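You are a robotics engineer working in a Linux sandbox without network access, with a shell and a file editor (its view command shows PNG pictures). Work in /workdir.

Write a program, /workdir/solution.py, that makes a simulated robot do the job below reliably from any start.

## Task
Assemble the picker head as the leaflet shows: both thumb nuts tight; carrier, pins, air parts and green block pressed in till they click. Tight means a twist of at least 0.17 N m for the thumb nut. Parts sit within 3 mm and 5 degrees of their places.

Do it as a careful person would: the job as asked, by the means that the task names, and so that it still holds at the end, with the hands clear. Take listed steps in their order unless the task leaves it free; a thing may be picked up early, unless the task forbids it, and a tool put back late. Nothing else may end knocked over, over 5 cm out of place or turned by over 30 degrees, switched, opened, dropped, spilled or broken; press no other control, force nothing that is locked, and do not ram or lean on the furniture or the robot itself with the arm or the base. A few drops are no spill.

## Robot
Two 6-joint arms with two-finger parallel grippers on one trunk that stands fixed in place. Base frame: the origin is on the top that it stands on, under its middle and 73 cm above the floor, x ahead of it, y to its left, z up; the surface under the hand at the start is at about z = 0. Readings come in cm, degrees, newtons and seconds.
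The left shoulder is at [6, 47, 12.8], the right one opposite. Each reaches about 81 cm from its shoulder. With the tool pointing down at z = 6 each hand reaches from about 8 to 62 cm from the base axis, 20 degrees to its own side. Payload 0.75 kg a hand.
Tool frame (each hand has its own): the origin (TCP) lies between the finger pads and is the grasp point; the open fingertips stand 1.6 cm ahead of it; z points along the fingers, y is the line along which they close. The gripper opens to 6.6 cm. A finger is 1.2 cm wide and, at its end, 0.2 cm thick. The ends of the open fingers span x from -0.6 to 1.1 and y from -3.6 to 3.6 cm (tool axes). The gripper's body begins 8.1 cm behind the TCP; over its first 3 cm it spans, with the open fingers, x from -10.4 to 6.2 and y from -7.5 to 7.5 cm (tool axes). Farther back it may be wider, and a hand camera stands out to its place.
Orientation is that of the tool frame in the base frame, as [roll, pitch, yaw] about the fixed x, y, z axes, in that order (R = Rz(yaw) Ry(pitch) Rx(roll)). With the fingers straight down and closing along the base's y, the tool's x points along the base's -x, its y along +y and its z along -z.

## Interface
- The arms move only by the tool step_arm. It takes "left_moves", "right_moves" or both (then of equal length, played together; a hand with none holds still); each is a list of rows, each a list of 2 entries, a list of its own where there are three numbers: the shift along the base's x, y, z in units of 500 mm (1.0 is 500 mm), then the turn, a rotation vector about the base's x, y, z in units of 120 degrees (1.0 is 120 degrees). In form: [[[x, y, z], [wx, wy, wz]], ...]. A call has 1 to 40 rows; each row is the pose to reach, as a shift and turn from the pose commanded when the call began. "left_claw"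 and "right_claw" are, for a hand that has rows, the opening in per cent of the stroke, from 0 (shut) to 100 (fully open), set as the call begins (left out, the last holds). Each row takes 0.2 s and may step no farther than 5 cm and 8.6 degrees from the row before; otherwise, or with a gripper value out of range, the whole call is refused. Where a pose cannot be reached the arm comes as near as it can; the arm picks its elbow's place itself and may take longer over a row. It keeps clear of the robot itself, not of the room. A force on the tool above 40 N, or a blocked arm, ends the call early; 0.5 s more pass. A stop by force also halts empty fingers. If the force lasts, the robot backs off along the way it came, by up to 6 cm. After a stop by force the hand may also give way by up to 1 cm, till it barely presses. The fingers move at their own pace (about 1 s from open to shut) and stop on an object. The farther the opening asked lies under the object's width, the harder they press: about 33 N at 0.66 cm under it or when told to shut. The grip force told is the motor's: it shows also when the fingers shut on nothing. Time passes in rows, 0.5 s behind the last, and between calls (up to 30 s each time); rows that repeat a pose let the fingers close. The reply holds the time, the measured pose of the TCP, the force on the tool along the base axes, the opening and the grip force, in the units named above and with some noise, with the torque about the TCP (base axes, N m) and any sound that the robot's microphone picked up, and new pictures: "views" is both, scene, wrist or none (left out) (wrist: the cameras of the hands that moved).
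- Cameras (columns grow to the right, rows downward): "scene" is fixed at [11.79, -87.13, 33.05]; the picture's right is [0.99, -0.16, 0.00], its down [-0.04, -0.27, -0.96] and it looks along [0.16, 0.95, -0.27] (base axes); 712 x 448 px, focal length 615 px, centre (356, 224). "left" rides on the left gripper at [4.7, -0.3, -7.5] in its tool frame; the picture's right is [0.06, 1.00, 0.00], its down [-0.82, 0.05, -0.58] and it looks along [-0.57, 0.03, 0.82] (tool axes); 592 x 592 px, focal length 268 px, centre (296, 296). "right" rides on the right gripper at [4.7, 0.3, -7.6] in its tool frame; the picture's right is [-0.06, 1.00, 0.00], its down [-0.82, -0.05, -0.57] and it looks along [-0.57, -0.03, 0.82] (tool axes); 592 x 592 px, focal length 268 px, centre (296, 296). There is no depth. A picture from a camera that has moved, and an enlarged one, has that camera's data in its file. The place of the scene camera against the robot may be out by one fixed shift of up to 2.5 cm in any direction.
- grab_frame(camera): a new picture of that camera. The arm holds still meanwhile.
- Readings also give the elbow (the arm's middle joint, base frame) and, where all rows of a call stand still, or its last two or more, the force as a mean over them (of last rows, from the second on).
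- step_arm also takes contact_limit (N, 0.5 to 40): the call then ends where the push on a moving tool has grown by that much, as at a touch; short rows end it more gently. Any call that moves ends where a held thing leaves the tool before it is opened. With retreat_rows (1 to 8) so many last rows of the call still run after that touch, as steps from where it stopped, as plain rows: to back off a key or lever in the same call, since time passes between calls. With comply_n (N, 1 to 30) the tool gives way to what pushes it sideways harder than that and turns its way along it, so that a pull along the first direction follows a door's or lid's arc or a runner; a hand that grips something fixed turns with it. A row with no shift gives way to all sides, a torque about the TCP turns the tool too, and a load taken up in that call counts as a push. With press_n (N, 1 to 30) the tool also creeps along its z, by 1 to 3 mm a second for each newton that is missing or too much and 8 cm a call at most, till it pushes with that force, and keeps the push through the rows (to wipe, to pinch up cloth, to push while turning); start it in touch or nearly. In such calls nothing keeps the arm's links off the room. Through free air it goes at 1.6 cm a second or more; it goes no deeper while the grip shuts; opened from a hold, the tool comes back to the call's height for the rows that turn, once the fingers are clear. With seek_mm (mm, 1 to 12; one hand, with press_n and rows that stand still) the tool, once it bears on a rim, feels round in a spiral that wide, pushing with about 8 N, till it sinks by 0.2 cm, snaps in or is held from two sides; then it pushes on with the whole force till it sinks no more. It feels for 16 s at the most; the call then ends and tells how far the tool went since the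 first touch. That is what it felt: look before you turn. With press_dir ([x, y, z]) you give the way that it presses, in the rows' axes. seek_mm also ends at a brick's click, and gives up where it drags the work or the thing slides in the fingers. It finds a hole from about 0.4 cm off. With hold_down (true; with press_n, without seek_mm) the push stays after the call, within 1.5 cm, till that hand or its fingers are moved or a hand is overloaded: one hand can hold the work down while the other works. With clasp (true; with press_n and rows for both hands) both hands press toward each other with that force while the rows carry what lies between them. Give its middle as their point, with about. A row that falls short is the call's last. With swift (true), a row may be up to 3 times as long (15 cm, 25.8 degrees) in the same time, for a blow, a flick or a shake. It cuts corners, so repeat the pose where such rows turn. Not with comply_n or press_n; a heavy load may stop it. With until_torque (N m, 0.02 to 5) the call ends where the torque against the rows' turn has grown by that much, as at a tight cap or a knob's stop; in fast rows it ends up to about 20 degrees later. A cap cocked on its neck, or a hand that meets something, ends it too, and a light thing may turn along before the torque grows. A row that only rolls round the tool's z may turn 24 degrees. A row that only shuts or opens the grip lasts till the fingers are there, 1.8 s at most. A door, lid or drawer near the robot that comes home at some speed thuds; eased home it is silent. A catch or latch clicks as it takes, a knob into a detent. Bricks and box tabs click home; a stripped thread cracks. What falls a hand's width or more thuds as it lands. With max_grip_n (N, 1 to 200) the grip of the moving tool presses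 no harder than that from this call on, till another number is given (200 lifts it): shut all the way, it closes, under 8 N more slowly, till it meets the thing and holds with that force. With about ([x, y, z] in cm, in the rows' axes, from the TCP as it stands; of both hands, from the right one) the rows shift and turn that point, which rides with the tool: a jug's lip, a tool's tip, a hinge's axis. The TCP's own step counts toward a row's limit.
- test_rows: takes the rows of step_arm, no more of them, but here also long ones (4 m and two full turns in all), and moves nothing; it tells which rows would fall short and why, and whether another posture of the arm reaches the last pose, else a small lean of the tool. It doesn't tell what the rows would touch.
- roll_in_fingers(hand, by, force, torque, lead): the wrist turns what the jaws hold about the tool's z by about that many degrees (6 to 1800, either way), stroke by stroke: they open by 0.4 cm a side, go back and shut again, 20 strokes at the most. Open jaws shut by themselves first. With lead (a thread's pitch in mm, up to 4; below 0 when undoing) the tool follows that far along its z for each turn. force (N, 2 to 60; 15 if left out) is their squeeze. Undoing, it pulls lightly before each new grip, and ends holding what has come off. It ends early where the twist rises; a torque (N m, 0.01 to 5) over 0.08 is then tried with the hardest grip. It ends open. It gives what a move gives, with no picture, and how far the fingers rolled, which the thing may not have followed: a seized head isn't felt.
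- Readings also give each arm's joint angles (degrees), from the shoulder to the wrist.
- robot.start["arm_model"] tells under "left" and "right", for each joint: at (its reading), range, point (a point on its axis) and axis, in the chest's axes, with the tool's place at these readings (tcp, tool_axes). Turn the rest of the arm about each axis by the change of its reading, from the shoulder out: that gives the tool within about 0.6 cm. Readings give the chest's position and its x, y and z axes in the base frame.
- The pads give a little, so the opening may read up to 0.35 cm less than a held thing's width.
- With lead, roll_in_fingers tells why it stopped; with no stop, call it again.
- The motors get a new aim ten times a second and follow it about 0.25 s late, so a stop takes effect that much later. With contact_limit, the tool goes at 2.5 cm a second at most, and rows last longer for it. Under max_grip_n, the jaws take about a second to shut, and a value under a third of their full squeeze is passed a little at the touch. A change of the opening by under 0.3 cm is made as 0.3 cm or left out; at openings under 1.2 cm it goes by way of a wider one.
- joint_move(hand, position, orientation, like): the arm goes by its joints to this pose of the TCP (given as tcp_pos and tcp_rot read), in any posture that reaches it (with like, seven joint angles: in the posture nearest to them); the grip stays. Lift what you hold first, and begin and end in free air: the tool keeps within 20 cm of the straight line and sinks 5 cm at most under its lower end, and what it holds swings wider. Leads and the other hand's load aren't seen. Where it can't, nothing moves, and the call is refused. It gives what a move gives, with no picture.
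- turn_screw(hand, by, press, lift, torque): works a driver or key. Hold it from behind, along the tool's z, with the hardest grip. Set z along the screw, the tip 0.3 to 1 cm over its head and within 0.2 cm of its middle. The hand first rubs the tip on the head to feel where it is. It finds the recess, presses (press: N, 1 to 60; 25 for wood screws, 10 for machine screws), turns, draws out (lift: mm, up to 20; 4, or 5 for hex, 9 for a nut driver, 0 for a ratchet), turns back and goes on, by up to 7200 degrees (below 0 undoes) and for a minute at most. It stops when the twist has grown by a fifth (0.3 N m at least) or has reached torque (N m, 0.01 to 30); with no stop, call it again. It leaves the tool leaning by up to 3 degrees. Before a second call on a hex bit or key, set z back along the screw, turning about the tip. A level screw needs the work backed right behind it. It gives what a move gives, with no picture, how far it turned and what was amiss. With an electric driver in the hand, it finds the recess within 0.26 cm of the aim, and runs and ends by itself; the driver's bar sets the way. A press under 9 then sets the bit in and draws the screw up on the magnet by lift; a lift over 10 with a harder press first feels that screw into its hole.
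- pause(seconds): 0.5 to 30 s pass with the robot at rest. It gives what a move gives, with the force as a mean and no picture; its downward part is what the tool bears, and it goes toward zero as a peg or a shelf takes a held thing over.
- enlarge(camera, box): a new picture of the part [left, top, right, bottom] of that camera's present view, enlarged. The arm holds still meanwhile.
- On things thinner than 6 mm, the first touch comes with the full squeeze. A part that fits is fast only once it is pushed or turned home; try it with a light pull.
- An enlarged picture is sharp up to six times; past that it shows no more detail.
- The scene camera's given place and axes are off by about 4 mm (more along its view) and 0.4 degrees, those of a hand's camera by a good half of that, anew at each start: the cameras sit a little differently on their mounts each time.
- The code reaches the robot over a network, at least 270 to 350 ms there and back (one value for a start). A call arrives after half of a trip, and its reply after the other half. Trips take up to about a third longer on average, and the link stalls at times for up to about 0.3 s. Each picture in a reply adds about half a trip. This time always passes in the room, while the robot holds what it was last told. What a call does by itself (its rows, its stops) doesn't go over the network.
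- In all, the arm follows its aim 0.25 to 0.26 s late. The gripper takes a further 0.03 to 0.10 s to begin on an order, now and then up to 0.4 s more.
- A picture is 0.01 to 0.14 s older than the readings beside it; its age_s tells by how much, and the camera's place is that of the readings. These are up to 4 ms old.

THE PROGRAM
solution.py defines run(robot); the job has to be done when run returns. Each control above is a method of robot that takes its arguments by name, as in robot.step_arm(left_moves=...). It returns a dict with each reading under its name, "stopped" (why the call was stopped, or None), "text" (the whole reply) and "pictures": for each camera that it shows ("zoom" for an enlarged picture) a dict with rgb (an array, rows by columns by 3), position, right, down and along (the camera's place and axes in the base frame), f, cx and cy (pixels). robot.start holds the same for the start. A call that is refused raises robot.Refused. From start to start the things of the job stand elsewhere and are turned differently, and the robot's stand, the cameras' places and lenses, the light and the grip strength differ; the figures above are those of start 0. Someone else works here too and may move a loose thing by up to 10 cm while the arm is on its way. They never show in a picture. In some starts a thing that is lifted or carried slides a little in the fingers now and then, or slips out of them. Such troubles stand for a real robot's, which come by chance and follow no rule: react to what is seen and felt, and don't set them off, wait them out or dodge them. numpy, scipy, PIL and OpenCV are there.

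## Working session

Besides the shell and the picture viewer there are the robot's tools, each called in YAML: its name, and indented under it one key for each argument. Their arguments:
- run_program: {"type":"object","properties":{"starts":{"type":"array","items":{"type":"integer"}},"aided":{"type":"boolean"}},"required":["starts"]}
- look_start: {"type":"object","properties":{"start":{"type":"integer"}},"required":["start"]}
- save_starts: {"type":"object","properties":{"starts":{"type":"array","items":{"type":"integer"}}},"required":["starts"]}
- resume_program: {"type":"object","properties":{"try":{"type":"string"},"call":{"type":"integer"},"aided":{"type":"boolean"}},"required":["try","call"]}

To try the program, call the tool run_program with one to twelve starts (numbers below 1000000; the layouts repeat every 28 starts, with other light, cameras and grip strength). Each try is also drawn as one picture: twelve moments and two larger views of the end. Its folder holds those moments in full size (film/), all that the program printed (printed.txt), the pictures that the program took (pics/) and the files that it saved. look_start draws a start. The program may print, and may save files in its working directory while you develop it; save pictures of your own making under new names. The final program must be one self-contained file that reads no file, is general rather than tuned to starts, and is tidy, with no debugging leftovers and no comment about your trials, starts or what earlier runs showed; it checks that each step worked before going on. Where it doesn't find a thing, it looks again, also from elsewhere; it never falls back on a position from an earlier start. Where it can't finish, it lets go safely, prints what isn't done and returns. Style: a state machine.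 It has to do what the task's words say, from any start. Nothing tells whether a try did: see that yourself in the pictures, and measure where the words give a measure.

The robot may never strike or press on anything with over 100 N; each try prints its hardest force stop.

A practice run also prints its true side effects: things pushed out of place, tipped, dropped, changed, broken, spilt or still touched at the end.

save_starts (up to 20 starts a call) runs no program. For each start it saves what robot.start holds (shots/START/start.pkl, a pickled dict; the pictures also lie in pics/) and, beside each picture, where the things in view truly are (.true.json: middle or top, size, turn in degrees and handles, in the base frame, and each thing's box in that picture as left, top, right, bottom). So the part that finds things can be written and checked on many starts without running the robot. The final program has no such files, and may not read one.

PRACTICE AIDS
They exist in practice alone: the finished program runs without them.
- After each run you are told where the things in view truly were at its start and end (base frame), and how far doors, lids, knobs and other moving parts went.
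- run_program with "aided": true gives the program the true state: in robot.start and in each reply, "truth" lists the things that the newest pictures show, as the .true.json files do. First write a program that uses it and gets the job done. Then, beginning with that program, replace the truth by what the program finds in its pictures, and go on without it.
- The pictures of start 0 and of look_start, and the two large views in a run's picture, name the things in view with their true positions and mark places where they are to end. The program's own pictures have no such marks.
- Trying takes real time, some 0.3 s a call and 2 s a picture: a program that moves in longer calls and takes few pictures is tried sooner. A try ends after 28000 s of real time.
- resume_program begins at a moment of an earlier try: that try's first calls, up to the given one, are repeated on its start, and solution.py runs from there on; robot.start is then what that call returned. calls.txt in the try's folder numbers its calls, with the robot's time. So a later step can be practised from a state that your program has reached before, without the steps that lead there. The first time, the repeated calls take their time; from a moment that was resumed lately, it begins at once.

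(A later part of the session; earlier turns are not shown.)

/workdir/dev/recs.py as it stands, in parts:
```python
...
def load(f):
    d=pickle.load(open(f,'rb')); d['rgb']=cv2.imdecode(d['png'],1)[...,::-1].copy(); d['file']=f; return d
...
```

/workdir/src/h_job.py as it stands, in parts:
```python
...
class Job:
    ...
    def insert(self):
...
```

```bash
cd /workdir && cat src/g_plan.py src/h_job.py
```

```text
# ----------------------------------------------------------------------------
# Planning: paths, viewpoints, and the grips that take a part to its place.
# ----------------------------------------------------------------------------

HOVER = 5.5
SIGHT = unit((-0.16, 0, 0.99))


def strain(q):
    """How awkward joint angles are: small in the middle of their range, infinite where there are none."""
    q = np.degrees(q)
    excess = np.stack([(52 - q[..., 2]) / 20, (28 - q[..., 4]) / 12, (q[..., 4] - 110) / 7, (q[..., 1] - 58) / 6,
                       (np.abs(q[..., 3]) - 110) / 30, (np.abs(q[..., 5]) - 150) / 12, (q[..., 2] - 155) / 10])
    return np.nan_to_num((np.maximum(excess, 0) ** 2).sum(0), nan=np.inf)


def tool_down(yaw, tilt=0.0):
    """The tool's axes; a positive tilt, about the closing direction, takes the camera's side down."""
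    return turn(EZ, yaw) @ np.diag([-1.0, 1, -1]) @ turn(EY, -tilt)


def lifted(tools, height):
    tools = np.array(tools)
    tools[..., 2, 3] += height
    return tools


def joint_path(arm, stops):
    path = []
    for a, b in zip(stops, stops[1:]):
        count = math.ceil(max(np.abs(b - a).max() / 0.11, norm((arm.tool(a) - arm.tool(b))[:3, 3]) / 3.5, 1e-3))
        path += [a + (b - a) * (k + 1) / count for k in range(count)]
    return path


def raised(arm, tool, height):
    """Joint angles with the tool at this height at least, drawn toward the shoulder where the arm is too short."""
    inward = unit((arm.base() - tool)[:3, 3] * (1, 1, 0))
    for pull in range(20):
        q = arm.posture(shifted(tool, EZ * max(height - tool[2, 3], 0) + inward * pull))
        if q is not None and (q[2] > 0.55 or not pull):
            return [q]
    return []


def clear_path(world, arm, goal, held=None, in_hand=None):
    """Joint angles from here to goal along which the hand, and the part that it holds, touch nothing; or None."""
    def room(q):
        tool = arm.tool(q)
        least = world.hand_room(tool, arm.opening, [held])
        return min(least, world.room(apply(tool @ in_hand, held.kind.points), 0, [held])) if held else least

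    enough = min(1.5, room(arm.q) - 0.15, room(goal) - 0.15)
    home = arm.posture(arm.stand @ pose((28, 16 * arm.side, 22), tool_down(-60 * arm.side)))
    for middle in ([], [home]):
        for height in (0, 9, 12, 15, 18, 22):
            stops = [arm.q, *raised(arm, arm.tool(), height), *middle, *raised(arm, arm.tool(goal), height), goal]
            path = joint_path(arm, stops)
            halves = [(a + b) / 2 for a, b in zip(path, path[1:])]
            if all(room(q) >= enough for q in path[::-1] + halves):
                return path
    return None


def viewpoints(world, arms, point, distance, avoid=(), slant=15):
    """Arms and tool poses from which the camera sees a point, best first.

    The line of sight leans about slant degrees from upright, and away from the directions in avoid.
    """
    axes = np.array([tool_down(yaw, tilt) for yaw in range(0, 360, 15) for tilt in range(-50, 41, 10)])
    options = []
    for arm in arms:
        tools = np.tile(np.eye(4), (len(axes), 1, 1))
        tools[:, :3, :3], tools[:, :3, 3] = axes, point - axes @ (arm.mount()[:3, 3] + distance * SIGHT)
        q, sight = arm.postures(tools), axes @ SIGHT
        costs = strain(q) + 0.25 * np.nan_to_num(np.abs(q - arm.q).max(1))
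        costs += ((np.degrees(np.arccos(-sight[:, 2])) - slant) / 25) ** 2
        for direction in avoid:
            costs += 2 * ramp(sight @ direction, 0.8, 0.98)
        options += [(cost, arm, tool) for cost, tool in zip(costs, tools) if cost < 8]
    for _, arm, tool in sorted(options, key=lambda option: option[0]):
        eye = apply(tool, arm.mount()[:3, 3])
        blockers = world.bench.solids + list(world.furniture.values())
        blockers += [s for s in world.solids() if norm(s.centre - point) > 2.5]
        if (tool[2, 3] > 7 and world.hand_room(tool, STROKE) > 1.5
                and not any(s.hides((point + 0.3 * EZ)[None], eye, 0.1)[0] for s in blockers if s.gap(point) > 0.3)):
            yield arm, tool


@functools.lru_cache(maxsize=None)
def grips_of(kind):
    """The tool's poses in a part's frame that hold it, one of each set of twins, and the widths held."""
    grips, widths = [], []
    for closing, width, height, reach in kind.holds:
        for angle in (0, 4, 8, *np.arange(15, 181, 7.5), 38, 41, 49, 52):
            ahead = turn(closing, angle) @ -EZ
            for y in (closing, -closing):
                axes = np.array([cross(y, ahead), y, ahead]).T
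                grip = pose(EZ * (height - kind.height / 2) + reach * ahead - axes @ FINGERTIP, axes)
                points = apply(grip, hand_points(width)[0])
                if min(s.gap(points).min() for s in kind.shape.solids) > -0.13:
                    grips.append(grip)
                    widths.append(width)
    return np.array(grips), np.array(widths)


def levelled(kind, t):
    """The pose of a round part, rolled so that its x lies level."""
    if kind.fold or abs(t[2, 2]) > 0.995:
        return t
    x = unit(cross(EZ, t[:3, 2]))
    return pose(t[:3, 3], np.array([x, cross(t[:3, 2], x), t[:3, 2]]).T)


class Leg:
    """One carry: the arm, the tool's poses where it takes the part and leaves it, and the part's pose there."""

    def __init__(self, arm, pick, opening, width, place, end, final):
        self.arm, self.pick, self.opening, self.width = arm, pick, opening, width
        self.place, self.end, self.final = place, end, final


class Planner:
    """Finds the cheapest chain of carries from where a part lies to its seat, setting it down on the way if need be.

    A station is a pose of the part: 0 is where it lies, 1 its seat, the others are free spots. An option is a grip by
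    one arm at one station; options with the same key hold the part alike. Room is checked only for chosen options.
    """

    def __init__(self, world, part, seat, set_down_cost, banned=()):
        self.world, self.part, self.seat, self.banned = world, part, seat, banned
        self.set_down_cost = set_down_cost
        self.grips, self.widths = grips_of(part.kind)
        self.stations, self.tools = [], np.zeros((0, 4, 4))
        self.station, self.key, self.cost = np.zeros(0, int), np.zeros(0, int), np.zeros(0)
        self.openings = {}
        self._add([levelled(part.kind, part.pose)], HOVER, 42)
        self._add([lifted(seat.pose, seat.drop)], seat.entry - seat.drop + 1.0, 3)
        at_seat = self.station == 1
        tilt = np.degrees(np.arccos(np.clip(-self.tools[at_seat, 2, 2], -1, 1)))
        self.cost[at_seat] += (tilt / seat.tilt) ** 2

    def _add(self, poses, hover, skew_limit):
        """Adds stations that differ from the first one by a shift and a turn about the upright."""
        tools = poses[0] @ self.part.kind.twins()[:, None] @ self.grips
        grips = np.broadcast_to(np.arange(len(self.grips)), tools.shape[:2])
        usable = (tools[..., 2, 2] < -0.45) & (np.abs(tools[..., 2, 1]) < math.sin(math.radians(skew_limit)))
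        tools, grips = tools[usable], grips[usable]
        points, wanted = hand_points(3.0)
        usable = (tools[:, 2, :3] @ points.T + tools[:, 2, 3:] - wanted).min(1) > -0.35
        tools, grips = tools[usable], grips[usable]
        costs = (np.arccos(np.clip(-tools[:, 2, 2], -1, 1)) / 1.0) ** 2 + (tools[:, 2, 1] / 0.35) ** 2
        tools = (np.array(poses) @ inv(poses[0]))[:, None] @ tools
        stations = len(self.stations) + np.arange(len(poses))
        self.stations += poses
        for index, arm in enumerate(self.world.arms):
            total = costs + 0.5 * (strain(arm.postures(tools)) + strain(arm.postures(lifted(tools, hover))))
            rows, columns = np.nonzero(total < 9)
            self.tools = np.r_[self.tools, tools[rows, columns]]
            self.station = np.r_[self.station, stations[rows]]
            self.key = np.r_[self.key, 2 * grips[columns] + index]
            self.cost = np.r_[self.cost, total[rows, columns]]

    def _add_spots(self):
        kind, world = self.part.kind, self.world
        ring = np.vstack([circle(r, 12) for r in np.arange(0.5, kind.radius + 1, 0.7)])
        spots = []
        for x in (-13.0, -10.0, -21.0, -25.0):
            for y in np.arange(-27.0, 28, 3):
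                floors = world.floor(ring + (x, y))
                room = world.room(np.c_[ring + (x, y), floors + 1.2], 0, [self.part], 6)
                if np.ptp(floors) < 0.1 and room > 1.1:
                    near = min([norm(s.bounds.mean(0)[:2] - (x, y)) - s.radius for s in world.solids([self.part])] + [8])
                    spots.append((near + 2 * (floors[0] > 0), np.array([x, y, floors[0]])))
        chosen = []
        for _, spot in sorted(spots, key=lambda s: -s[0]):
            if len(chosen) < 8 and all(norm(spot - other) > 6.5 for other in chosen):
                chosen.append(spot)
        for up in kind.rests:
            axes = swing(up, EZ)
            height = -(kind.corners @ axes[2]).min()
            poses = [pose(spot + EZ * height, turn(EZ, yaw) @ axes) for spot in chosen for yaw in kind.yaws(up, 20)]
            if poses:
                self._add(poses, HOVER, 3)

    def _check(self, option):
        """Adds to an option's cost what its lack of room is worth, and chooses how wide the fingers open there."""
        tool, station, arm = self.tools[option], self.station[option], self.world.arms[self.key[option] % 2]
        width, choices = self.widths[self.key[option] // 2], []
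        for margin, cost in ((0.7, 0),) if station == 1 else ((1.5, 0), (0.8, 0.5)):
            opening = min(width + margin, STROKE)
            room = self.world.hand_room(tool, opening, [self.part])
            choices.append((cost + (max(0.12 - room, 0) / 0.15) ** 2 if room > -0.5 else np.inf, opening))
        cost, self.openings[option] = min(choices)
        for hand, other in self.banned:
            cost += 4 * (hand == arm.hand and norm(twist_between(tool, other) * (0.5, 0.5, 0.5, 4, 4, 4)) < 1)
        self.cost[option] += cost

    def _cheapest(self):
        """The cost and the options of the cheapest chain."""
        def least(index, values, size):
            table = np.full(size, np.inf)
            np.minimum.at(table, index, values)
            return table

        taking = [np.where(self.station == 0, self.cost, np.inf)]
        leaving = []
        for _ in range(4 if len(self.stations) > 2 else 1):
            leaving.append(self.cost + least(self.key, taking[-1], 2 * len(self.grips))[self.key])
            lying = least(self.station, leaving[-1], len(self.stations))[self.station]
            taking.append(np.where(self.station > 1, lying + self.set_down_cost + self.cost, np.inf))
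        totals = [np.where(self.station == 1, costs, np.inf).min(initial=np.inf) for costs in leaving]
        chain, station = [], 1
        if np.isfinite(min(totals)):
            for leg in range(int(np.argmin(totals)), -1, -1):
                leave = np.where(self.station == station, leaving[leg], np.inf).argmin()
                take = np.where(self.key == self.key[leave], taking[leg], np.inf).argmin()
                chain, station = [take, leave] + chain, self.station[take]
        return min(totals), chain

    def _solve(self):
        while True:
            total, chain = self._cheapest()
            unchecked = [option for option in chain if option not in self.openings]
            if not unchecked:
                return total, chain
            for option in set(unchecked):
                self._check(option)

    def first_leg(self):
        total, chain = self._solve()
        if total > self.set_down_cost + 1:
            self._add_spots()
            total, chain = self._solve()
        if not chain:
            return None
        take, leave = chain[:2]
        self.total, self.chain = total, chain
        return Leg(self.world.arms[self.key[take] % 2], self.tools[take], self.openings[take],
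                   self.widths[self.key[take] // 2], self.tools[leave], self.stations[self.station[leave]],
                   len(chain) == 2)

# ----------------------------------------------------------------------------
# The job, as a state machine.
# ----------------------------------------------------------------------------

class Seat:
    """Where a part belongs.

    entry: how far over its seat the part first meets a hole or stud; drop: how far over it the part is let go;
    tilt: a lean of the tool (degrees) that makes mounting it awkward; fastening: None, "click" or "screw".
    """

    def __init__(self, kind, x, y, foot, entry, drop=0.0, tilt=45, fastening=None):
        self.kind, self.pose = kind, pose((x, y, foot + kind.height / 2))
        self.entry, self.drop, self.tilt, self.fastening = entry, drop, tilt, fastening
        self.part = None


def leaflet_seats():
    """The seats, in the leaflet's order."""
    seats = [Seat(SILENCER, PORT[0], -PORT[1], FLANGE_TOP - 0.92, 0.92, fastening="click"),
             Seat(FITTING, *PORT, FLANGE_TOP - 0.92, 0.92, fastening="click"),
             Seat(TERMINAL, POCKET[0], -POCKET[1], FLANGE_TOP - 0.9, 0.9, fastening="click"),
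             Seat(READER, *POCKET, FLANGE_TOP - 1.2, 1.2),
             Seat(INSULATOR, 0, 0, FLANGE_TOP, 7.5, 0.5, 25),
             Seat(CYLINDER, 0, 0, 3.4, 6.7, 0, 25),
             Seat(SPRING, 0, 0, 4.2, 3.8, 3.1),
             Seat(PISTON, 0, 0, 6.4, 1.6),
             Seat(END_PLATE, 0, 0, 8.0, 3.8, 0, 25)]
    seats += [Seat(NUT, 0, side * STUD_Y, 8.8, 1.3, 0, 3, "screw") for side in (-1, 1)]
    seats.append(Seat(CARRIER, 0, 0, 10.6, 1.2, 0, 25, "click"))
    return seats + [Seat(PIN, x * PIN_SPACING, y * PIN_SPACING, 12.0, 0.9, 0, 35, "click")
                    for x, y in ((1, 1), (1, -1), (-1, 1), (-1, -1))]


class Job:
    """Each state is a method that returns the next state."""

    def __init__(self, robot):
        self.world = World(robot)
        self.seats = leaflet_seats()
        self.seat = self.part = self.leg = self.arm = self.in_hand = None
        self.banned, self.set_downs, self.looks = [], 0, 0

    def run(self, state):
        while state:
            state = state()

    # Moves that the states share

    def travel(self, arm, target, **options):
        """Takes an arm to a pose by a clear path, after parking the other one."""
        if self.arm not in (None, arm):
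            self.park(self.arm)
        self.arm = arm
        self.travel_alone(arm, target, **options)

    def travel_alone(self, arm, target, **options):
        goal = arm.posture(target)
        held = self.part if self.in_hand is not None else None
        path = None if goal is None else clear_path(self.world, arm, goal, held, self.in_hand)
        if path is None:
            raise Trouble("no clear path")
        reply = arm.follow(path, **options)
        if reply["stopped"]:
            raise Trouble(reply["stopped"])

    def park(self, arm):
        self.travel_alone(arm, arm.stand @ pose((26, 47 * arm.side, 22), tool_down(0)))

    def slide(self, target, pace=1.0, **options):
        """Moves the working arm along a straight line."""
        path = self.arm.line(target, pace)
        if path is None:
            raise Trouble("out of reach")
        return self.arm.follow(path, pace, **options)

    def settle(self, target, level=0.1, upright=0.2, tries=4):
        """Brings the working arm to a pose in free air, within these distances."""
        for _ in range(tries):
            miss = twist_between(self.arm.tool(), target)
            if norm(miss[:2]) < level and abs(miss[2]) < upright and norm(miss[3:]) < 0.02:
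                return
            reply = self.slide(target)
            if reply["stopped"]:
                raise Trouble(reply["stopped"])

    def rise(self, height):
        """Lifts the working arm straight up, as far as it reaches."""
        for share in (1, 0.7, 0.4, 0.2):
            if self.arm.line(lifted(self.arm.tool(), share * height)):
                return self.slide(lifted(self.arm.tool(), share * height), 1.2)

    # States

    def start(self):
        world = self.world
        left, right = world.arms
        self.park(left)
        self.travel(right, pose((28, -8, 27), tool_down(20)))
        if not world.find_bench(right):
            raise Trouble("the flange is not to be seen")
        for arm in (right, left):
            for distance, opening in ((24, 2.0), (20, STROKE)):
                self.travel(*next(viewpoints(world, [arm], np.array([-6, 8 * arm.side, 1]), distance, [arm.camera()[:3, :3] @ SIGHT])))
                arm.grip(opening)
                world.calibrate_mount(arm)
                world.look(arm, np.array([-6, 8 * arm.side, 1]))
        return self.survey

    def choose(self):
        """Takes up the next seat that is empty, and the part for it."""
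        self.seat = next((seat for seat in self.seats if seat.part is None), None)
        if self.seat is None:
            return self.finish
        self.part = next(p for p in self.world.parts if p.kind is self.seat.kind and not p.mounted)
        self.banned, self.set_downs, self.looks = [], 0, 0
        return self.plan

    def plan(self):
        self.leg = Planner(self.world, self.part, self.seat, 2.0 + self.set_downs, self.banned).first_leg()
        if self.leg is None:
            raise Trouble("no grip takes it to its seat")
        if self.looks and self.arm is self.leg.arm:
            change = twist_between(self.arm.tool(), lifted(self.leg.pick, HOVER))
            if (norm(change[:3]) < 2.5 and norm(change[3:]) < 0.35) or self.looks > 3:
                return self.grasp
        return self.approach

    def approach(self):
        """Hovers over the part and looks at it closely."""
        part, arm, kind = self.part, self.leg.arm, self.part.kind
        self.travel(arm, lifted(self.leg.pick, HOVER))
        views = self.world.look(arm, part.pose[:3, 3], 2 * kind.radius + 4)
        part.views = part.views[-1:] + views[-1:]
        score, t = recognise(self.world, kind, part.views, part.pose[:3, 3], 1.5, [part.pose], [part])
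        part.put(t)
        self.looks += 1
        return self.plan

    def grasp(self):
        leg, arm, kind = self.leg, self.leg.arm, self.part.kind
        arm.grip(leg.opening)
        self.settle(lifted(leg.pick, 2.0), 0.15, 0.5)
        self.settle(lifted(leg.pick, 0.7), 0.15, 0.3, 2)
        self.settle(leg.pick, 0.15, 0.12, 3)
        arm.grip(0, 3)
        if abs(arm.opening - leg.width + 0.1) > 0.4:
            raise Trouble("the fingers missed it")
        self.in_hand = self.squeezed(kind, inv(arm.tool()) @ self.part.pose)
        self.rise(4)
        return self.carry

    @staticmethod
    def squeezed(kind, t):
        """A part's pose in the tool's frame once the pads have squared and centred it."""
        closing = unit(cross(t[:3, 2], cross(EY, t[:3, 2])))
        if kind.fold:
            closing = max((sign * t[:3, axis] for axis in (0, 1) for sign in (1, -1)), key=lambda v: v[1])
        grip = t[:3, 3] + t[:3, 2] * ((FINGERTIP / 2 - t[:3, 3]) @ t[:3, 2])
        return twisted(t, np.r_[0, -grip[1], 0, rotvec(swing(closing, EY))], grip)

    def tool_for(self, end, height=0.0):
        """The tool's pose that holds the part this far over a pose."""
        return lifted(nearest_twin(self.part.kind, end, self.leg.place @ self.in_hand), height) @ inv(self.in_hand)

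    def carry(self):
        if not self.leg.final:
            self.travel(self.arm, lifted(self.leg.place, 3))
            return self.set_down
        self.travel(self.arm, self.tool_for(self.seat.pose, self.seat.entry + 1.2))
        return self.align

    def look_at_held(self, point):
        arm, part = self.arm, self.part
        part.put(arm.tool() @ self.in_hand)
        middle = (point + part.pose[:3, 3]) / 2
        views = self.world.look(arm, middle, 2 * part.kind.radius + 4)
        score, self.in_hand = fit_held(arm, part.kind, self.in_hand, views[-1:], self.world.solids([part]))
        part.put(arm.tool() @ self.in_hand)
        return score

    def set_down(self):
        arm, kind, leg = self.arm, self.part.kind, self.leg
        self.look_at_held(leg.end[:3, 3])
        planned = leg.place @ self.in_hand
        up = max((sign * up for up in kind.rests for sign in ((1,) if abs(up[2]) > 0.9 else (1, -1))),
                 key=lambda v: planned[2, :3] @ v)
        if not kind.fold and abs(leg.end[2, 2]) < 0.5:
            up = unit(planned[2, :3] * (1, 1, 0))
        end = self.world.lowered(kind, pose(leg.end[:3, 3], swing(planned[:3, :3] @ up, EZ) @ planned[:3, :3]))
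        target = end @ inv(self.in_hand)
        self.settle(lifted(target, 0.8), 0.3, 0.3, 2)
        self.settle(lifted(target, -0.05), 0.3, 0.1, 2)
        self.let_go()
        self.set_downs, self.looks = self.set_downs + 1, 0
        return self.plan

    def let_go(self):
        arm, part = self.arm, self.part
        part.put(arm.tool() @ self.in_hand)
        part.views, self.in_hand = [], None
        arm.grip(min(self.leg.width + 0.7, STROKE), 2)
        self.rise(HOVER)

    def align(self):
        seat = self.seat
        mouth = seat.pose[:3, 3] + EZ * (seat.entry - seat.kind.height / 2)
        for _ in range(3):
            self.settle(self.tool_for(seat.pose, seat.entry + 0.8), 0.2, 0.3, 2)
            before = self.tool_for(seat.pose)
            self.look_at_held(mouth)
            change = twist_between(before, self.tool_for(seat.pose))
            if norm(change[:3]) < 0.15 and norm(change[3:]) < 0.03:
                break
        return self.insert

    def miss(self):
        """How far the held part is from its seat, as a twist."""
        t = self.arm.tool() @ self.in_hand
        return twist_between(nearest_twin(self.part.kind, self.seat.pose, t), t)

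    def insert(self):
        seat = self.seat
        self.settle(self.tool_for(seat.pose, seat.entry + 0.35), 0.08, 0.2, 5)
        self.slide(self.tool_for(seat.pose, seat.entry - 0.5), 0.4, free=False)
        if seat.fastening == "click":
            return self.press
        self.slide(self.tool_for(seat.pose, seat.drop - 0.1), 0.6, free=False)
        return self.release

    def press(self):
        for force in range(4, 40, 4):
            reply = self.arm.push(self.seat.pose[:3, 3], force)
            if reply["stopped"] or "heard" in reply["text"] or self.arm.force[2] > 32:
                break
        self.arm.relax()
        return self.release

    def release(self):
        self.let_go()
        return self.verify

    def verify(self):
        part, seat = self.part, self.seat
        views = self.world.look(self.arm, seat.pose[:3, 3], 2 * part.kind.radius + 3)
        part.put(nearest_twin(part.kind, seat.pose, part.pose))
        part.mounted, seat.part = True, part
        return self.choose

    def finish(self):
        return None


def run(robot):
    job = Job(robot)
    job.run(job.start)
```

```bash
cd /workdir && cat dev/dbg.py dev/x4.py dev/x5.py dev/go.sh dev/lg.sh dev/ed.py dev/sheet.py dev/tools.py dev/build.py dev/leaf.py; ls runs shots
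```

```text
import pickle,os,time,io,sys
np.set_printoptions(precision=2,suppress=True,linewidth=170)
NAMES={'air fitting':FITTING,'air silencer':SILENCER,'terminal block':TERMINAL,'code reader':READER,'insulating plate':INSULATOR,'cylinder block':CYLINDER,'return spring':SPRING,'brass piston':PISTON,'end plate':END_PLATE,'thumb nut':NUT,'pin carrier':CARRIER,'gripper pin':PIN}
class D: last={}; n=0; calls=0; clock=0; job=None; truth={}; verbose=True
def snap(view,items,tag,gamma=0.7):
    im=(255*(view.rgb/255.)**gamma).astype(np.uint8)
    cols=[(255,0,255),(0,255,255),(255,255,0),(255,60,60)]
    for k,(sh,t) in enumerate(items):
        for u,v in outline_of(sh,t,view,(),300)[1]:
            cv2.circle(im,(int(round(u*8)),int(round(v*8))),7,cols[k%4],-1,cv2.LINE_8,3)
    cv2.putText(im,'%d %s'%(D.calls,tag),(3,18),0,0.65,(255,0,255),2,cv2.LINE_AA)
    os.makedirs('dbg',exist_ok=True)
    cv2.imwrite('dbg/%04d_%03d_%s.jpg'%(D.calls,D.n,tag.split()[0]),im[...,::-1],[1,88]); D.n+=1
def deg(t): return np.r_[t[:3],np.degrees(t[3:])]
def say(*a):
    with open('log.txt','a') as f: print('%4d %4.0fs'%(D.calls,D.clock),*a,file=f)
def desc(t): return '%s z%s x%s'%(t[:3,3],t[:3,2],t[:3,0])
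class Spy:
    def __init__(s,robot): s._r=robot; s.start=robot.start; s.Refused=robot.Refused
    def __getattr__(s,name):
        def f(**k):
            r=getattr(s._r,name)(**k); D.calls+=1; D.clock=r.get('clock',D.clock); D.last=r
            for t in r.get('truth') or []: D.truth.setdefault(t['name'],[]).append((D.calls,t))
            extra=[l for l in r['text'].split('\n') if not l.startswith(('left','right','chest','clock','truth','picture')) and l.strip()]
            if r['stopped'] or (extra and name not in('grab_frame','enlarge')): say('   !',name,r['stopped'],'|',' / '.join(extra)[:400])
            return r
        return f
def _slim(v):
    d=dict(v.__dict__); d['_maps']={}; d.pop('smooth'); d['rgb']=cv2.imencode('.png',d['rgb'])[1]; return d
def _fat(v,d):
    v.__dict__.update(d); v.rgb=cv2.imdecode(d['rgb'],1); v.smooth=cv2.GaussianBlur(v.rgb.astype(np.float32),(0,0),0.7)
CLASSES={c.__name__:c for c in list(globals().values()) if isinstance(c,type) and c.__module__==View.__module__}
def _make(name): return CLASSES[name].__new__(CLASSES[name])
class Pk(pickle.Pickler):
    def persistent_id(s,o):
        if isinstance(o,Kind): return ('kind',o.name)
        if isinstance(o,Spy): return ('robot',)
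        if o is _make: return ('make',)
        if o is _fat: return ('fat',)
        if isinstance(o,Shape): return ('shape',[k for k,v in D.job.world.__dict__.items() if v is o][0])
    def reducer_override(s,o):
        if type(o).__name__ in CLASSES and type(o) is CLASSES[type(o).__name__]:
            if isinstance(o,View): return _make,('View',),_slim(o),None,None,_fat
            return _make,(type(o).__name__,),o.__dict__
        return NotImplemented
def load_job(path,robot=None):
    class Up(pickle.Unpickler):
        def persistent_load(s,p):
            if p[0]=='kind': return [k for k in NAMES.values() if k.name==p[1]][0]
            if p[0]=='shape': return globals()[p[1]+'_shape']()
            return {'robot':robot,'make':_make,'fat':_fat}[p[0]]
    job,state,D.calls=Up(open(path,'rb')).load(); D.job=job
    for a in job.world.arms: a.__dict__.setdefault('weight',0.0)
    return job,state
def save_job(job,state):
    os.makedirs('st',exist_ok=True); D.job=job
    Pk(open('st/%04d_%s.pkl'%(D.calls,state),'wb'),4).dump((job,state,D.calls))
def wrap(owner,name,after):
    f=getattr(owner,name) if not isinstance(owner,dict) else owner[name]
    def g(*a,**k):
        t=time.process_time(); r=f(*a,**k); after(r,time.process_time()-t,*a,**k); return r
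    if isinstance(owner,dict): owner[name]=g
    else: setattr(owner,name,g)
def _rec(r,dt,world,kind,views,point,*a,**k):
    say('  recognise',kind.name,'%.2f'%r[0],desc(r[1]) if r[1] is not None else None,'cpu %.1f'%dt)
    if r[1] is not None: snap(views[-1],[(kind.shape,r[1])],'rec %.2f'%r[0])
def _held(r,dt,arm,kind,in_hand,views,*a):
    say('  held %.2f change'%r[0],deg(twist_between(in_hand,r[1])),'cpu %.1f'%dt)
    snap(views[-1],[(kind.shape,arm.tool()@r[1]),(D.job.world.bench,np.eye(4))],'held %.2f'%r[0])
def _leg(r,dt,p):
    if r: say('  leg',p.part.kind.name,r.arm.hand,'cost %.1f legs %d'%(p.total,len(p.chain)//2),'pick',desc(r.pick),'open %.1f'%r.opening,'place',desc(r.place),'costs',p.cost[p.chain],'cpu %.1f'%dt)
def _slide(r,dt,job,target,*a,**k):
    if D.verbose: say('   slide',target[:3,3],'err',deg(twist_between(target,job.arm.tool())),'F',job.arm.force.round(),true_of(job) if job.part else '')
def _grip(r,dt,arm,*a,**k): say('   grip %.2f -> %.2f'%(a[0],arm.opening),r[arm.hand+'_gripper_force'])
_loc=World.localise
def _localise(s,arm,views,centre,*a):
    t=arm.tool(); f=_loc(s,arm,views,centre,*a)
    say('   localise %.2f n %d corr'%(f.score,f.count),deg(twist_between(t,arm.tool())))
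    if f.score<0.5: snap(views[0],[(s.bench,np.eye(4))],'loc %.2f'%f.score)
    return f
World.localise=_localise
wrap(globals(),'recognise',_rec); wrap(globals(),'fit_held',_held); wrap(Planner,'first_leg',_leg); wrap(Job,'slide',_slide); wrap(Arm,'grip',_grip)
STATES=[]
def _hook(name):
    f=getattr(Job,name)
    def g(s):
        say(name.upper(),s.seat.kind.name if s.seat else '')
        if name in SAVE: save_job(s,name)
        return f(s)
    g.__name__=name; setattr(Job,name,g)
SAVE=('survey','choose','grasp','align','insert','carry','set_down','secure','verify','finish','search','screw','press')
def hook_states():
    for n in ('start','survey','choose','plan','approach','grasp','carry','set_down','align','insert','secure','press','screw','release','verify','search','recover','finish'):
        if getattr(Job,n,None): _hook(n)
def resume(robot,path):
    job,state=load_job(path,Spy(robot)); hook_states(); return job,getattr(job,state)
def run(robot):
    hook_states(); job=D.job=Job(Spy(robot)); job.run(job.start)
def truth(name,off=(32.5,9,0),near=None):
    ts=[t for t in D.last.get('truth') or [] if name in t['name']]
    return [(np.array(t['centre'])-off,t.get('tilt'),t.get('yaw')) for t in ts]
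def true_of(job):
    n=[k for k,v in NAMES.items() if v is job.part.kind][0]; c=job.part.pose[:3,3] if job.in_hand is None else (job.arm.tool()@job.in_hand)[:3,3]
    ts=sorted(truth(n,D.off),key=lambda t:norm(t[0]-c))
    return ('TRUE-est %s tilt %s yaw %s'%(ts[0][0]-c,ts[0][1],ts[0][2])) if ts else ''
D.off=(32.5,9,0)
def _push(r,dt,arm,*a,**k): say('   push',a[1:],'miss',deg(D.job.miss()),'F',arm.force.round(1),'T',arm.torque,true_of(D.job))
wrap(Arm,'push',_push); wrap(Arm,'relax',_push)
wrap(Job,'look_at_held',lambda r,dt,job,*a: say('     miss',deg(job.miss()),true_of(job)))
wrap(Job,'verify',lambda r,dt,job,*a: say('     verify',true_of(job)))
def survey(self):
    w=self.world
    for t in self.truth0:
        if t['name'] in NAMES:
            k=NAMES[t['name']]; w.parts.append(Part(k,w.arms[0].stand@pose(t['centre'],turn(EZ,t['yaw']+90*(k.radius>5))@turn(EX,t['tilt']))))
            w.parts[-1].pose[:3,3]=np.array(t['centre'])-(32.5,9,0); w.parts[-1].put(w.parts[-1].pose)
    w.furniture['leaflet']=w.leaflet.solids[0].moved(pose((14.15,6.8,0),turn(EZ,-5.5)))
    for p in w.parts:
        if p.kind in (SILENCER,FITTING,TERMINAL,READER):
            arm,tool=next(viewpoints(w,w.arms[1:],p.pose[:3,3],17)); self.travel(arm,tool)
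            p.views=w.look(arm,p.pose[:3,3],9)[-1:]
            p.put(recognise(w,p.kind,p.views,p.pose[:3,3],1.0,but=[p])[1])
    return self.choose
Job.survey=survey
def run(robot):
    hook_states(); job=D.job=Job(Spy(robot)); job.truth0=robot.start['truth']
    job.run(job.start)
_choose=Job.choose
def choose(self):
    r=_choose(self)
    return None if self.seat.kind is TERMINAL else r
Job.choose=choose
import sys
def run(robot):
    job,state=resume(robot,SNAP)
    fresh=leaflet_seats()
    for a,b in zip(job.seats,fresh):
        p=a.part; a.__dict__.update(b.__dict__); a.part=p
    D.last=robot.start
    while state:
        state=state()
        if state and STOP(job,state.__name__): save_job(job,state.__name__); break
#!/bin/bash
# usage: go.sh snapshot stop-expression [extra file]
cd /workdir; f=$(ls runs/$1); echo "SNAP='/workdir/$f'; STOP=lambda job,state: $2" > dev/_cfg.py
python dev/build.py dev/dbg.py dev/_cfg.py dev/x5.py $3
#!/bin/bash
# usage: lg.sh [from-call] [grep -v pattern] [dir]
d=${3:-$(ls -d /workdir/runs/* | tail -1)}
awk -v c=${1:-0} '$1>=c' $d/log.txt | grep -v -E "${2:-xxxx}" | sed -E 's/ +/ /g; s/\[ /[/g; s/ \]/]/g' | cut -c1-220
def sub(f,a,b,n=1):
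    f='/workdir/'+f if not f.startswith('/') else f
    s=open(f).read(); assert s.count(a)>=1,(f,a); open(f,'w').write(s.replace(a,b) if n==0 else s.replace(a,b,n))
def between(f,a,b,new):
    f='/workdir/'+f
    s=open(f).read(); i=s.index(a); j=s.index(b,i+1) if b else len(s); open(f,'w').write(s[:i]+new+s[j:])
import sys,glob,cv2
sys.path.insert(0,'/workdir/dev')
from recs import tile
fs=[]
cols=int(sys.argv[1]); size=int(sys.argv[2])
for a in sys.argv[3:]: fs+=sorted(glob.glob(a))
tile([cv2.imread(f)[...,::-1] for f in fs],'/workdir/pics/a.png',cols,size)
print(len(fs))
import sys,glob,os
sys.path.insert(0,'/workdir/dev')
for f in sorted(glob.glob('/workdir/src/[a-z]_*.py')): exec(compile(open(f).read(),f,'exec'))
from recs import *
import json
np.set_printoptions(precision=3,suppress=True,linewidth=170)
def cam(f):
    c=json.load(open(f.replace('.png','.json'))); c['rgb']=cv2.imread(f)[...,::-1].copy(); return c
def draw(view,items,scale=1,blockers=(),gamma=0.7,crop=None):
    im=(255*(view.rgb/255.)**gamma).astype(np.uint8)
    if scale!=1: im=cv2.resize(im,None,fx=scale,fy=scale,interpolation=cv2.INTER_CUBIC)
    cols=[(255,0,255),(0,255,255),(255,255,0),(255,60,60)]
    for k,(sh,t) in enumerate(items):
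        px=outline_of(sh,t,view,blockers,1500)[1]
        for u,v in (px+0.5)*scale-0.5:
            im[min(int(round(v)),im.shape[0]-1),min(int(round(u)),im.shape[1]-1)]=cols[k%4]
            if scale>1 or 1: cv2.circle(im,(int(round(u*8)),int(round(v*8))),5,cols[k%4],-1,cv2.LINE_8,3)
    return im
import glob,sys
src=''
for f in sorted(glob.glob('/workdir/src/[a-z]_*.py')): src+=open(f).read()+'\n'
src=src.rstrip('\n')+'\n'
for f in sys.argv[1:]: src+='\n\n'+open(f).read()
open('/workdir/solution.py','w').write(src)
compile(src,'solution.py','exec'); print(len(src.split('\n')),'lines')
from tools import *
XY={}
for ks,xy in (((0,2,5,12),(37.5,-1)),((1,3,8,9,14),(32.5,9)),((4,),(37.5,4)),((6,7),(32.5,4)),((10,15),(42.5,9)),((11,),(42.5,4)),((13,16,17),(42.5,-6))):
    for k in ks: XY[k]=xy
if __name__=='__main__':
  ims=[]
  for k in (1,2,3,4,5,7,8,9,10,11,13,14,15,16,17):
    st=pickle.load(open(f'shots/{k}/start.pkl','rb')); v=View(st['pictures']['scene']); v.pose=shifted(v.pose,(-XY[k][0],-XY[k][1],0))
    b=bench_shape(); s,t=match_on_level(b,np.eye(4),[v],4,0.,grain=0.2); v.pose=inv(t)@v.pose
    gx,gy=np.meshgrid(np.arange(45,-45,-0.25),np.arange(50,-58,-0.25),indexing='ij')
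    im=np.uint8(v.sample(v.project(np.stack([gx,gy,0*gx],-1)))); im=np.uint8(255*(im/255)**0.7)
    for x in (10,15,20,30): cv2.line(im,(0,(45-x)*4),(20,(45-x)*4),(255,0,0),1)
    for x in (13,): cv2.line(im,(0,(45-x)*4),(999,(45-x)*4),(255,0,0),1)
    for y in (-18,18): cv2.line(im,((50-y)*4,0),((50-y)*4,130),(255,0,0),1)
    ims.append(im)
  tile(ims,'pics/a.png',4,labels=(1,2,3,4,5,7,8,9,10,11,13,14,15,16,17))
runs:
002_start0
004_start1
005_start1
005_start8
006_start7
007_start1
007_start13
007_start2
008_start1
009_start1
010_start1
010_start2
011_start1
012_start1
012_start2
013_start1
014_start1
015_start1
016_start1
017_start1
018_start1
019_start1
020_start1
021_start1
022_start1
023_start1
023_start11
024_start1
025_start1

shots:
0
1
10
11
12
13
14
15
16
17
2
3
4
5
6
7
8
9
```

```bash
cd /workdir && ls start0/pics shots/1 shots/1/pics && python -c "
import json
for t in json.load(open('shots/1/pics/000_scene.true.json')) if True else []: print(t)
" | cut -c1-330; ls pics | head -50
```

```text
shots/1:
pics
start.pkl

shots/1/pics:
000_left.json
000_left.png
000_left.true.json
000_right.json
000_right.png
000_right.true.json
000_scene.json
000_scene.png
000_scene.true.json

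start0/pics:
000_left.json
000_left.png
000_right.json
000_right.png
000_scene.json
000_scene.png
time_s
things
a.png
a1.png
a8.png
b.png
b1.png
b8.png
m0.png
m1.png
m2.png
parts_005_start1.png
parts_005_start8.png
```

View /workdir/start0/pics/000_scene.png

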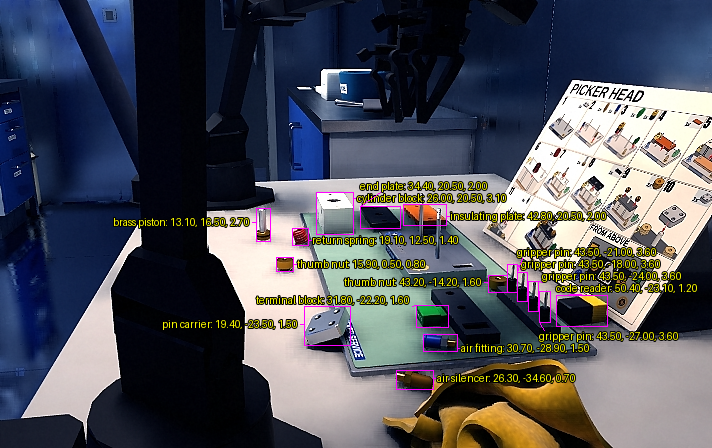

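```bash
cd /workdir && python -c "
import json
d=json.load(open('shots/1/pics/000_scene.true.json'))
for t in d['things']: print(t)
" | cut -c1-330; ls runs/002_start0 runs/004_start1 runs/005_start1; ls runs/004_start1/pics | head -80 | tr '\n' ' '
```

```text
{'name': 'insulating plate', 'centre': [37.8, 30.5, 2.0], 'size': [11.6, 5.2, 0.8], 'yaw': -90.0, 'tilt': 0, 'foot_top_z': [1.6, 2.4], 'box': [222, 124, 293, 164]}
{'name': 'cylinder block', 'centre': [21.0, 30.5, 3.1], 'size': [11.6, 5.2, 4.6], 'yaw': -90.0, 'tilt': 0, 'foot_top_z': [0.8, 5.4], 'box': [184, 200, 265, 254]}
{'name': 'return spring', 'centre': [7.3, 3.4, 1.1], 'size': [2.3, 2.3, 2.2], 'yaw': 7.0, 'tilt': 0, 'foot_top_z': [0.0, 2.2], 'box': [357, 342, 372, 359]}
{'name': 'brass piston', 'centre': [18.1, 7.3, 3.5], 'size': [2.4, 2.4, 5.4], 'yaw': 90.0, 'tilt': 0, 'foot_top_z': [0.8, 6.2], 'box': [350, 267, 365, 287]}
{'name': 'end plate', 'centre': [29.4, 30.5, 2.0], 'size': [11.6, 5.2, 0.8], 'yaw': -90.0, 'tilt': 0, 'foot_top_z': [1.6, 2.4], 'box': [206, 164, 279, 207]}
{'name': 'code reader', 'centre': [47.2, -19.6, 1.2], 'size': [2.4, 3.0, 5.2], 'yaw': 3.0, 'tilt': 90, 'foot_top_z': [0.0, 2.4], 'box': [533, 156, 557, 178]}
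{'name': 'thumb nut', 'centre': [13.1, 20.8, 0.8], 'size': [2.5, 2.5, 1.6], 'yaw': 100.0, 'tilt': 0, 'foot_top_z': [0.0, 1.6], 'box': [261, 281, 277, 298]}
{'name': 'thumb nut', 'centre': [16.5, -13.6, 1.6], 'size': [2.5, 2.5, 1.6], 'yaw': -24.0, 'tilt': 0, 'foot_top_z': [0.8, 2.4], 'box': [475, 310, 492, 327]}
{'name': 'pin carrier', 'centre': [25.4, -13.8, 2.0], 'size': [4.4, 4.4, 2.3], 'yaw': -65.0, 'tilt': 0, 'foot_top_z': [0.8, 3.1], 'box': [479, 250, 512, 282]}
{'name': 'gripper pin', 'centre': [38.5, -8.0, 3.6], 'size': [1.1, 1.1, 4.5], 'yaw': -90.0, 'tilt': 0, 'foot_top_z': [1.3, 5.8], 'box': [471, 178, 479, 190]}
{'name': 'gripper pin', 'centre': [38.5, -11.0, 3.6], 'size': [1.1, 1.1, 4.5], 'yaw': -90.0, 'tilt': 0, 'foot_top_z': [1.3, 5.8], 'box': [488, 182, 496, 194]}
{'name': 'gripper pin', 'centre': [38.5, -14.0, 3.6], 'size': [1.1, 1.1, 4.5], 'yaw': -90.0, 'tilt': 0, 'foot_top_z': [1.3, 5.8], 'box': [505, 186, 514, 198]}
{'name': 'gripper pin', 'centre': [38.5, -17.0, 3.6], 'size': [1.1, 1.1, 4.5], 'yaw': -90.0, 'tilt': 0, 'foot_top_z': [1.3, 5.8], 'box': [523, 190, 532, 202]}
{'name': 'air fitting', 'centre': [22.1, -20.9, 1.5], 'size': [1.6, 1.4, 3.5], 'yaw': 137.0, 'tilt': 90, 'foot_top_z': [0.8, 2.2], 'box': [524, 286, 543, 307]}
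{'name': 'air silencer', 'centre': [18.4, -21.6, 1.5], 'size': [1.6, 1.4, 3.6], 'yaw': -160.0, 'tilt': 92, 'foot_top_z': [0.6, 2.4], 'box': [523, 314, 547, 325]}
{'name': 'terminal block', 'centre': [14.3, -2.6, 1.1], 'size': [1.5, 3.0, 3.1], 'yaw': 180.0, 'tilt': 76, 'foot_top_z': [-0.3, 2.5], 'box': [400, 303, 426, 329]}
runs/002_start0:
calls.txt
film
film.png
pics
printed.txt
solution.py

runs/004_start1:
calls.txt
film
film.png
pics
printed.txt
solution.py

runs/005_start1:
calls.txt
film
film.png
pics
printed.txt
rec
solution.py
000_left.json 000_left.png 000_right.json 000_right.png 000_scene.json 000_scene.png 008_scene.json 008_scene.png 009_zoom.json 009_zoom.png 010_zoom.json 010_zoom.png 011_zoom.json 011_zoom.png 012_zoom.json 012_zoom.png 013_zoom.json 013_zoom.png 014_zoom.json 014_zoom.png 015_zoom.json 015_zoom.png 016_right.json 016_right.png 018_right.json 018_right.png 019_right.json 019_right.png 020_right.json 020_right.png 
```

```bash
cd /workdir && cat dev/recs.py; python - <<'E'
import json,sys,numpy as np
sys.path.insert(0,'dev')
XY={}
for ks,xy in (((0,2,5,12),(37.5,-1)),((1,3,8,9,14),(32.5,9)),((4,),(37.5,4)),((6,7),(32.5,4)),((10,15),(42.5,9)),((11,),(42.5,4)),((13,16,17),(42.5,-6))):
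    for k in ks: XY[k]=xy
for k in range(18):
    seen={}
    for c in ('scene','left','right'):
        for t in json.load(open(f'shots/{k}/pics/000_{c}.true.json'))['things']:
            if 'centre' in t: seen[(t['name'],tuple(t['centre']))]=t
    out=[]
    for (n,c),t in sorted(seen.items()):
        if n in('gripper pin',): continue
        out.append('%s(%.0f,%.0f,%.1f t%s)'%(n.split()[-1][:4] if 'plate' not in n and 'block' not in n else n[:3],c[0]-XY[k][0],c[1]-XY[k][1],c[2],t.get('tilt')))
    print(k,XY[k],' '.join(out))
E
```

```text
import pickle,glob,cv2,numpy as np,sys
def load(f):
    d=pickle.load(open(f,'rb')); d['rgb']=cv2.imdecode(d['png'],1)[...,::-1].copy(); d['file']=f; return d
def recs(run): return [load(f) for f in sorted(glob.glob(f'{run}/rec/*.pkl'))]
def tile(ims,out,cols=3,size=None,labels=None):
    if size: ims=[cv2.resize(i,(int(i.shape[1]*size/i.shape[0]),size),interpolation=cv2.INTER_AREA) for i in ims]
    h=max(i.shape[0] for i in ims);w=max(i.shape[1] for i in ims)
    W=np.zeros((h*((len(ims)+cols-1)//cols),w*cols,3),np.uint8)
    for k,i in enumerate(ims):
        i=i.copy()
        if labels: cv2.putText(i,str(labels[k]),(3,14),0,0.45,(255,0,255),1,cv2.LINE_AA)
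        W[h*(k//cols):h*(k//cols)+i.shape[0],w*(k%cols):w*(k%cols)+i.shape[1]]=i
    cv2.imwrite(out,W[...,::-1])
0 (37.5, -1) fitt(-7,-28,1.5 t90) sile(-11,-34,0.7 t92) pist(-24,18,2.7 t0) read(13,-22,1.2 t90) cyl(-12,22,3.1 t0) end(-3,22,2.0 t0) ins(5,22,2.0 t0) carr(-18,-22,1.5 t24) spri(-18,14,1.4 t18) ter(-6,-21,1.6 t90) nut(-22,2,0.8 t0) nut(6,-13,1.6 t0)
1 (32.5, 9) fitt(-10,-30,1.5 t90) sile(-14,-31,1.5 t92) pist(-14,-2,3.5 t0) read(15,-29,1.2 t90) cyl(-12,22,3.1 t0) end(-3,22,2.0 t0) ins(5,22,2.0 t0) carr(-7,-23,2.0 t0) spri(-25,-6,1.1 t0) ter(-18,-12,1.1 t76) nut(-19,12,0.8 t0) nut(-16,-23,1.6 t0)
2 (37.5, -1) fitt(9,-27,1.5 t90) sile(-12,-24,1.5 t92) pist(-9,16,3.5 t0) read(4,-30,3.4 t0) cyl(-26,10,2.3 t0) end(-3,22,2.0 t0) ins(5,22,2.0 t0) carr(-16,-14,2.0 t0) spri(-25,-3,1.1 t0) ter(10,-14,1.5 t78) nut(-9,9,1.6 t0) nut(-8,-13,1.6 t0)
3 (32.5, 9) fitt(1,-32,1.0 t69) sile(-10,-32,0.9 t101) pist(-24,8,1.0 t99) read(-6,-17,3.4 t0) cyl(-20,20,2.8 t5) end(-3,22,2.0 t0) ins(5,22,2.0 t0) carr(11,-11,1.5 t25) spri(-15,13,1.9 t0) ter(-14,-26,1.6 t90) nut(-11,-21,1.6 t0) nut(-9,13,1.6 t0)
4 (37.5, 4) fitt(10,-32,0.7 t90) sile(-20,-17,0.7 t93) pist(-15,-4,3.5 t0) read(13,-27,1.5 t90) cyl(-19,22,2.9 t5) end(-3,22,2.0 t0) ins(5,22,2.0 t0) carr(-18,-23,1.5 t30) spri(-11,14,1.9 t0) ter(-9,-16,1.6 t90) nut(-22,-2,0.8 t0) nut(2,-21,1.6 t0)
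5 (37.5, -1) fitt(-5,-13,1.5 t90) sile(-2,-32,0.8 t99) pist(-24,3,2.7 t0) read(-13,-8,3.4 t0) cyl(-12,22,3.1 t0) end(-3,22,2.0 t0) ins(5,22,2.0 t0) carr(-8,-20,2.0 t0) spri(-19,15,1.1 t90) ter(1,-29,1.6 t90) nut(-20,-2,0.8 t0) nut(-18,-15,1.1 t30)
6 (32.5, 4) fitt(6,-14,1.5 t90) sile(3,-26,1.5 t92) pist(-12,-1,3.5 t0) read(-16,-25,3.4 t0) cyl(-17,20,3.0 t7) end(-3,22,2.0 t0) ins(5,22,2.0 t0) carr(-19,-15,1.5 t37) spri(-19,-5,1.1 t90) ter(-9,-29,1.6 t90) nut(-24,3,0.8 t0) nut(-3,-30,1.6 t0)
7 (32.5, 4) fitt(-8,-24,1.5 t90) sile(-8,-9,1.5 t92) pist(-10,8,3.5 t0) read(12,-6,1.6 t99) cyl(-18,16,3.0 t6) end(-3,22,2.0 t0) ins(5,22,2.0 t0) carr(-18,-11,1.2 t0) spri(-29,18,1.1 t0) ter(-6,-16,1.6 t90) nut(-24,-3,0.8 t0) nut(-14,-23,1.6 t0)
8 (32.5, 9) fitt(-8,-16,1.5 t90) sile(-2,-33,0.7 t92) pist(-24,18,1.0 t99) read(2,-18,3.4 t0) cyl(-12,22,3.1 t0) end(-3,22,2.0 t0) ins(5,22,2.0 t0) carr(-18,-20,1.5 t37) spri(-19,3,1.1 t90) ter(11,-30,1.2 t90) nut(-15,-5,1.6 t0) nut(-7,-26,1.6 t0)
9 (32.5, 9) fitt(-6,-25,1.5 t90) sile(10,-26,1.4 t109) pist(-9,8,3.5 t0) read(4,-30,3.4 t0) cyl(-15,20,3.1 t0) end(-3,22,2.0 t0) ins(5,22,2.0 t0) carr(-11,-16,2.0 t0) spri(-22,2,1.1 t0) ter(-12,-23,1.6 t90) nut(-21,9,0.8 t180) nut(-15,-7,1.6 t0)
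10 (42.5, 9) fitt(0,-32,0.7 t90) sile(9,-30,1.5 t93) pist(-9,6,3.5 t0) read(2,-35,1.5 t90) cyl(-10,14,3.1 t0) end(-3,22,2.0 t0) ins(5,22,2.0 t0) carr(-13,-13,2.0 t0) spri(-25,13,1.1 t0) ter(-7,-24,1.6 t90) nut(-25,-2,0.8 t0) nut(-6,-18,1.6 t0)
11 (42.5, 4) fitt(-12,-24,1.5 t90) sile(3,-15,1.5 t92) pist(-16,5,3.5 t0) read(-7,-22,3.4 t0) cyl(-14,22,3.1 t0) end(-3,22,2.0 t0) ins(5,22,2.0 t0) carr(-10,-29,2.0 t0) spri(-10,0,1.9 t0) ter(9,-32,1.1 t92) nut(-24,5,0.8 t0) nut(1,-27,1.6 t0)
12 (37.5, -1) fitt(-2,-32,0.7 t90) sile(9,-26,1.5 t92) pist(-10,7,3.5 t0) read(13,-9,1.5 t90) cyl(-12,22,3.1 t0) end(-3,22,2.0 t0) ins(5,22,2.0 t0) carr(-12,-19,2.0 t0) spri(-19,22,1.1 t90) ter(10,-17,1.3 t96) nut(-20,12,0.8 t0) nut(-18,-15,1.0 t30)
13 (42.5, -6) fitt(3,-15,1.5 t90) sile(7,-29,1.5 t92) pist(-24,14,1.0 t99) read(-16,-26,3.4 t0) cyl(-18,-6,2.9 t12) end(-3,22,2.0 t0) ins(5,22,2.0 t0) carr(-13,-19,2.0 t0) spri(-9,12,1.9 t0) ter(-7,-21,1.6 t90) nut(-26,6,0.8 t0) nut(-6,-30,1.6 t0)
14 (32.5, 9) fitt(7,-13,1.5 t90) sile(-19,-28,0.7 t93) pist(-11,-5,3.5 t0) read(-9,-30,3.4 t0) cyl(-19,20,2.8 t6) end(-3,22,2.0 t0) ins(5,22,2.0 t0) carr(-18,-14,1.2 t0) spri(-9,5,1.9 t0) ter(-11,-12,1.6 t90) nut(-18,-20,0.9 t7) nut(-16,-2,1.6 t0)
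15 (42.5, 9) fitt(-15,-32,1.0 t69) sile(-4,-30,1.5 t93) pist(-15,4,3.5 t0) read(-13,-21,3.4 t0) cyl(-15,20,3.1 t0) end(-3,22,2.0 t0) ins(5,22,2.0 t0) carr(-11,-11,2.0 t0) spri(-14,10,1.9 t0) ter(-12,-26,1.6 t90) nut(-21,2,0.8 t0) nut(-18,-12,0.9 t7)
16 (42.5, -6) fitt(-10,-18,1.5 t90) sile(11,-30,1.1 t112) pist(-18,9,2.7 t0) read(2,-30,3.4 t0) cyl(-19,19,2.9 t6) end(-3,22,2.0 t0) ins(5,22,2.0 t0) carr(-18,-19,1.2 t0) spri(-11,2,1.9 t0) ter(-6,-22,1.6 t90) nut(-23,-0,0.8 t0) nut(1,-13,1.6 t0)
17 (42.5, -6) fitt(-16,-33,0.7 t90) sile(-13,-34,0.7 t93) pist(-18,2,2.7 t0) read(-22,-9,1.2 t90) cyl(-26,15,2.3 t0) end(-3,22,2.0 t0) ins(5,22,2.0 t0) carr(-7,-19,2.0 t0) spri(-15,9,1.9 t0) ter(6,-32,1.1 t77) nut(-13,-13,1.6 t0) nut(-9,0,1.6 t0)
```

```bash
cd /workdir && python dev/sheet.py 3 592 'runs/004_start1/pics/01[0-5]_zoom.png'
```

```text
6
```

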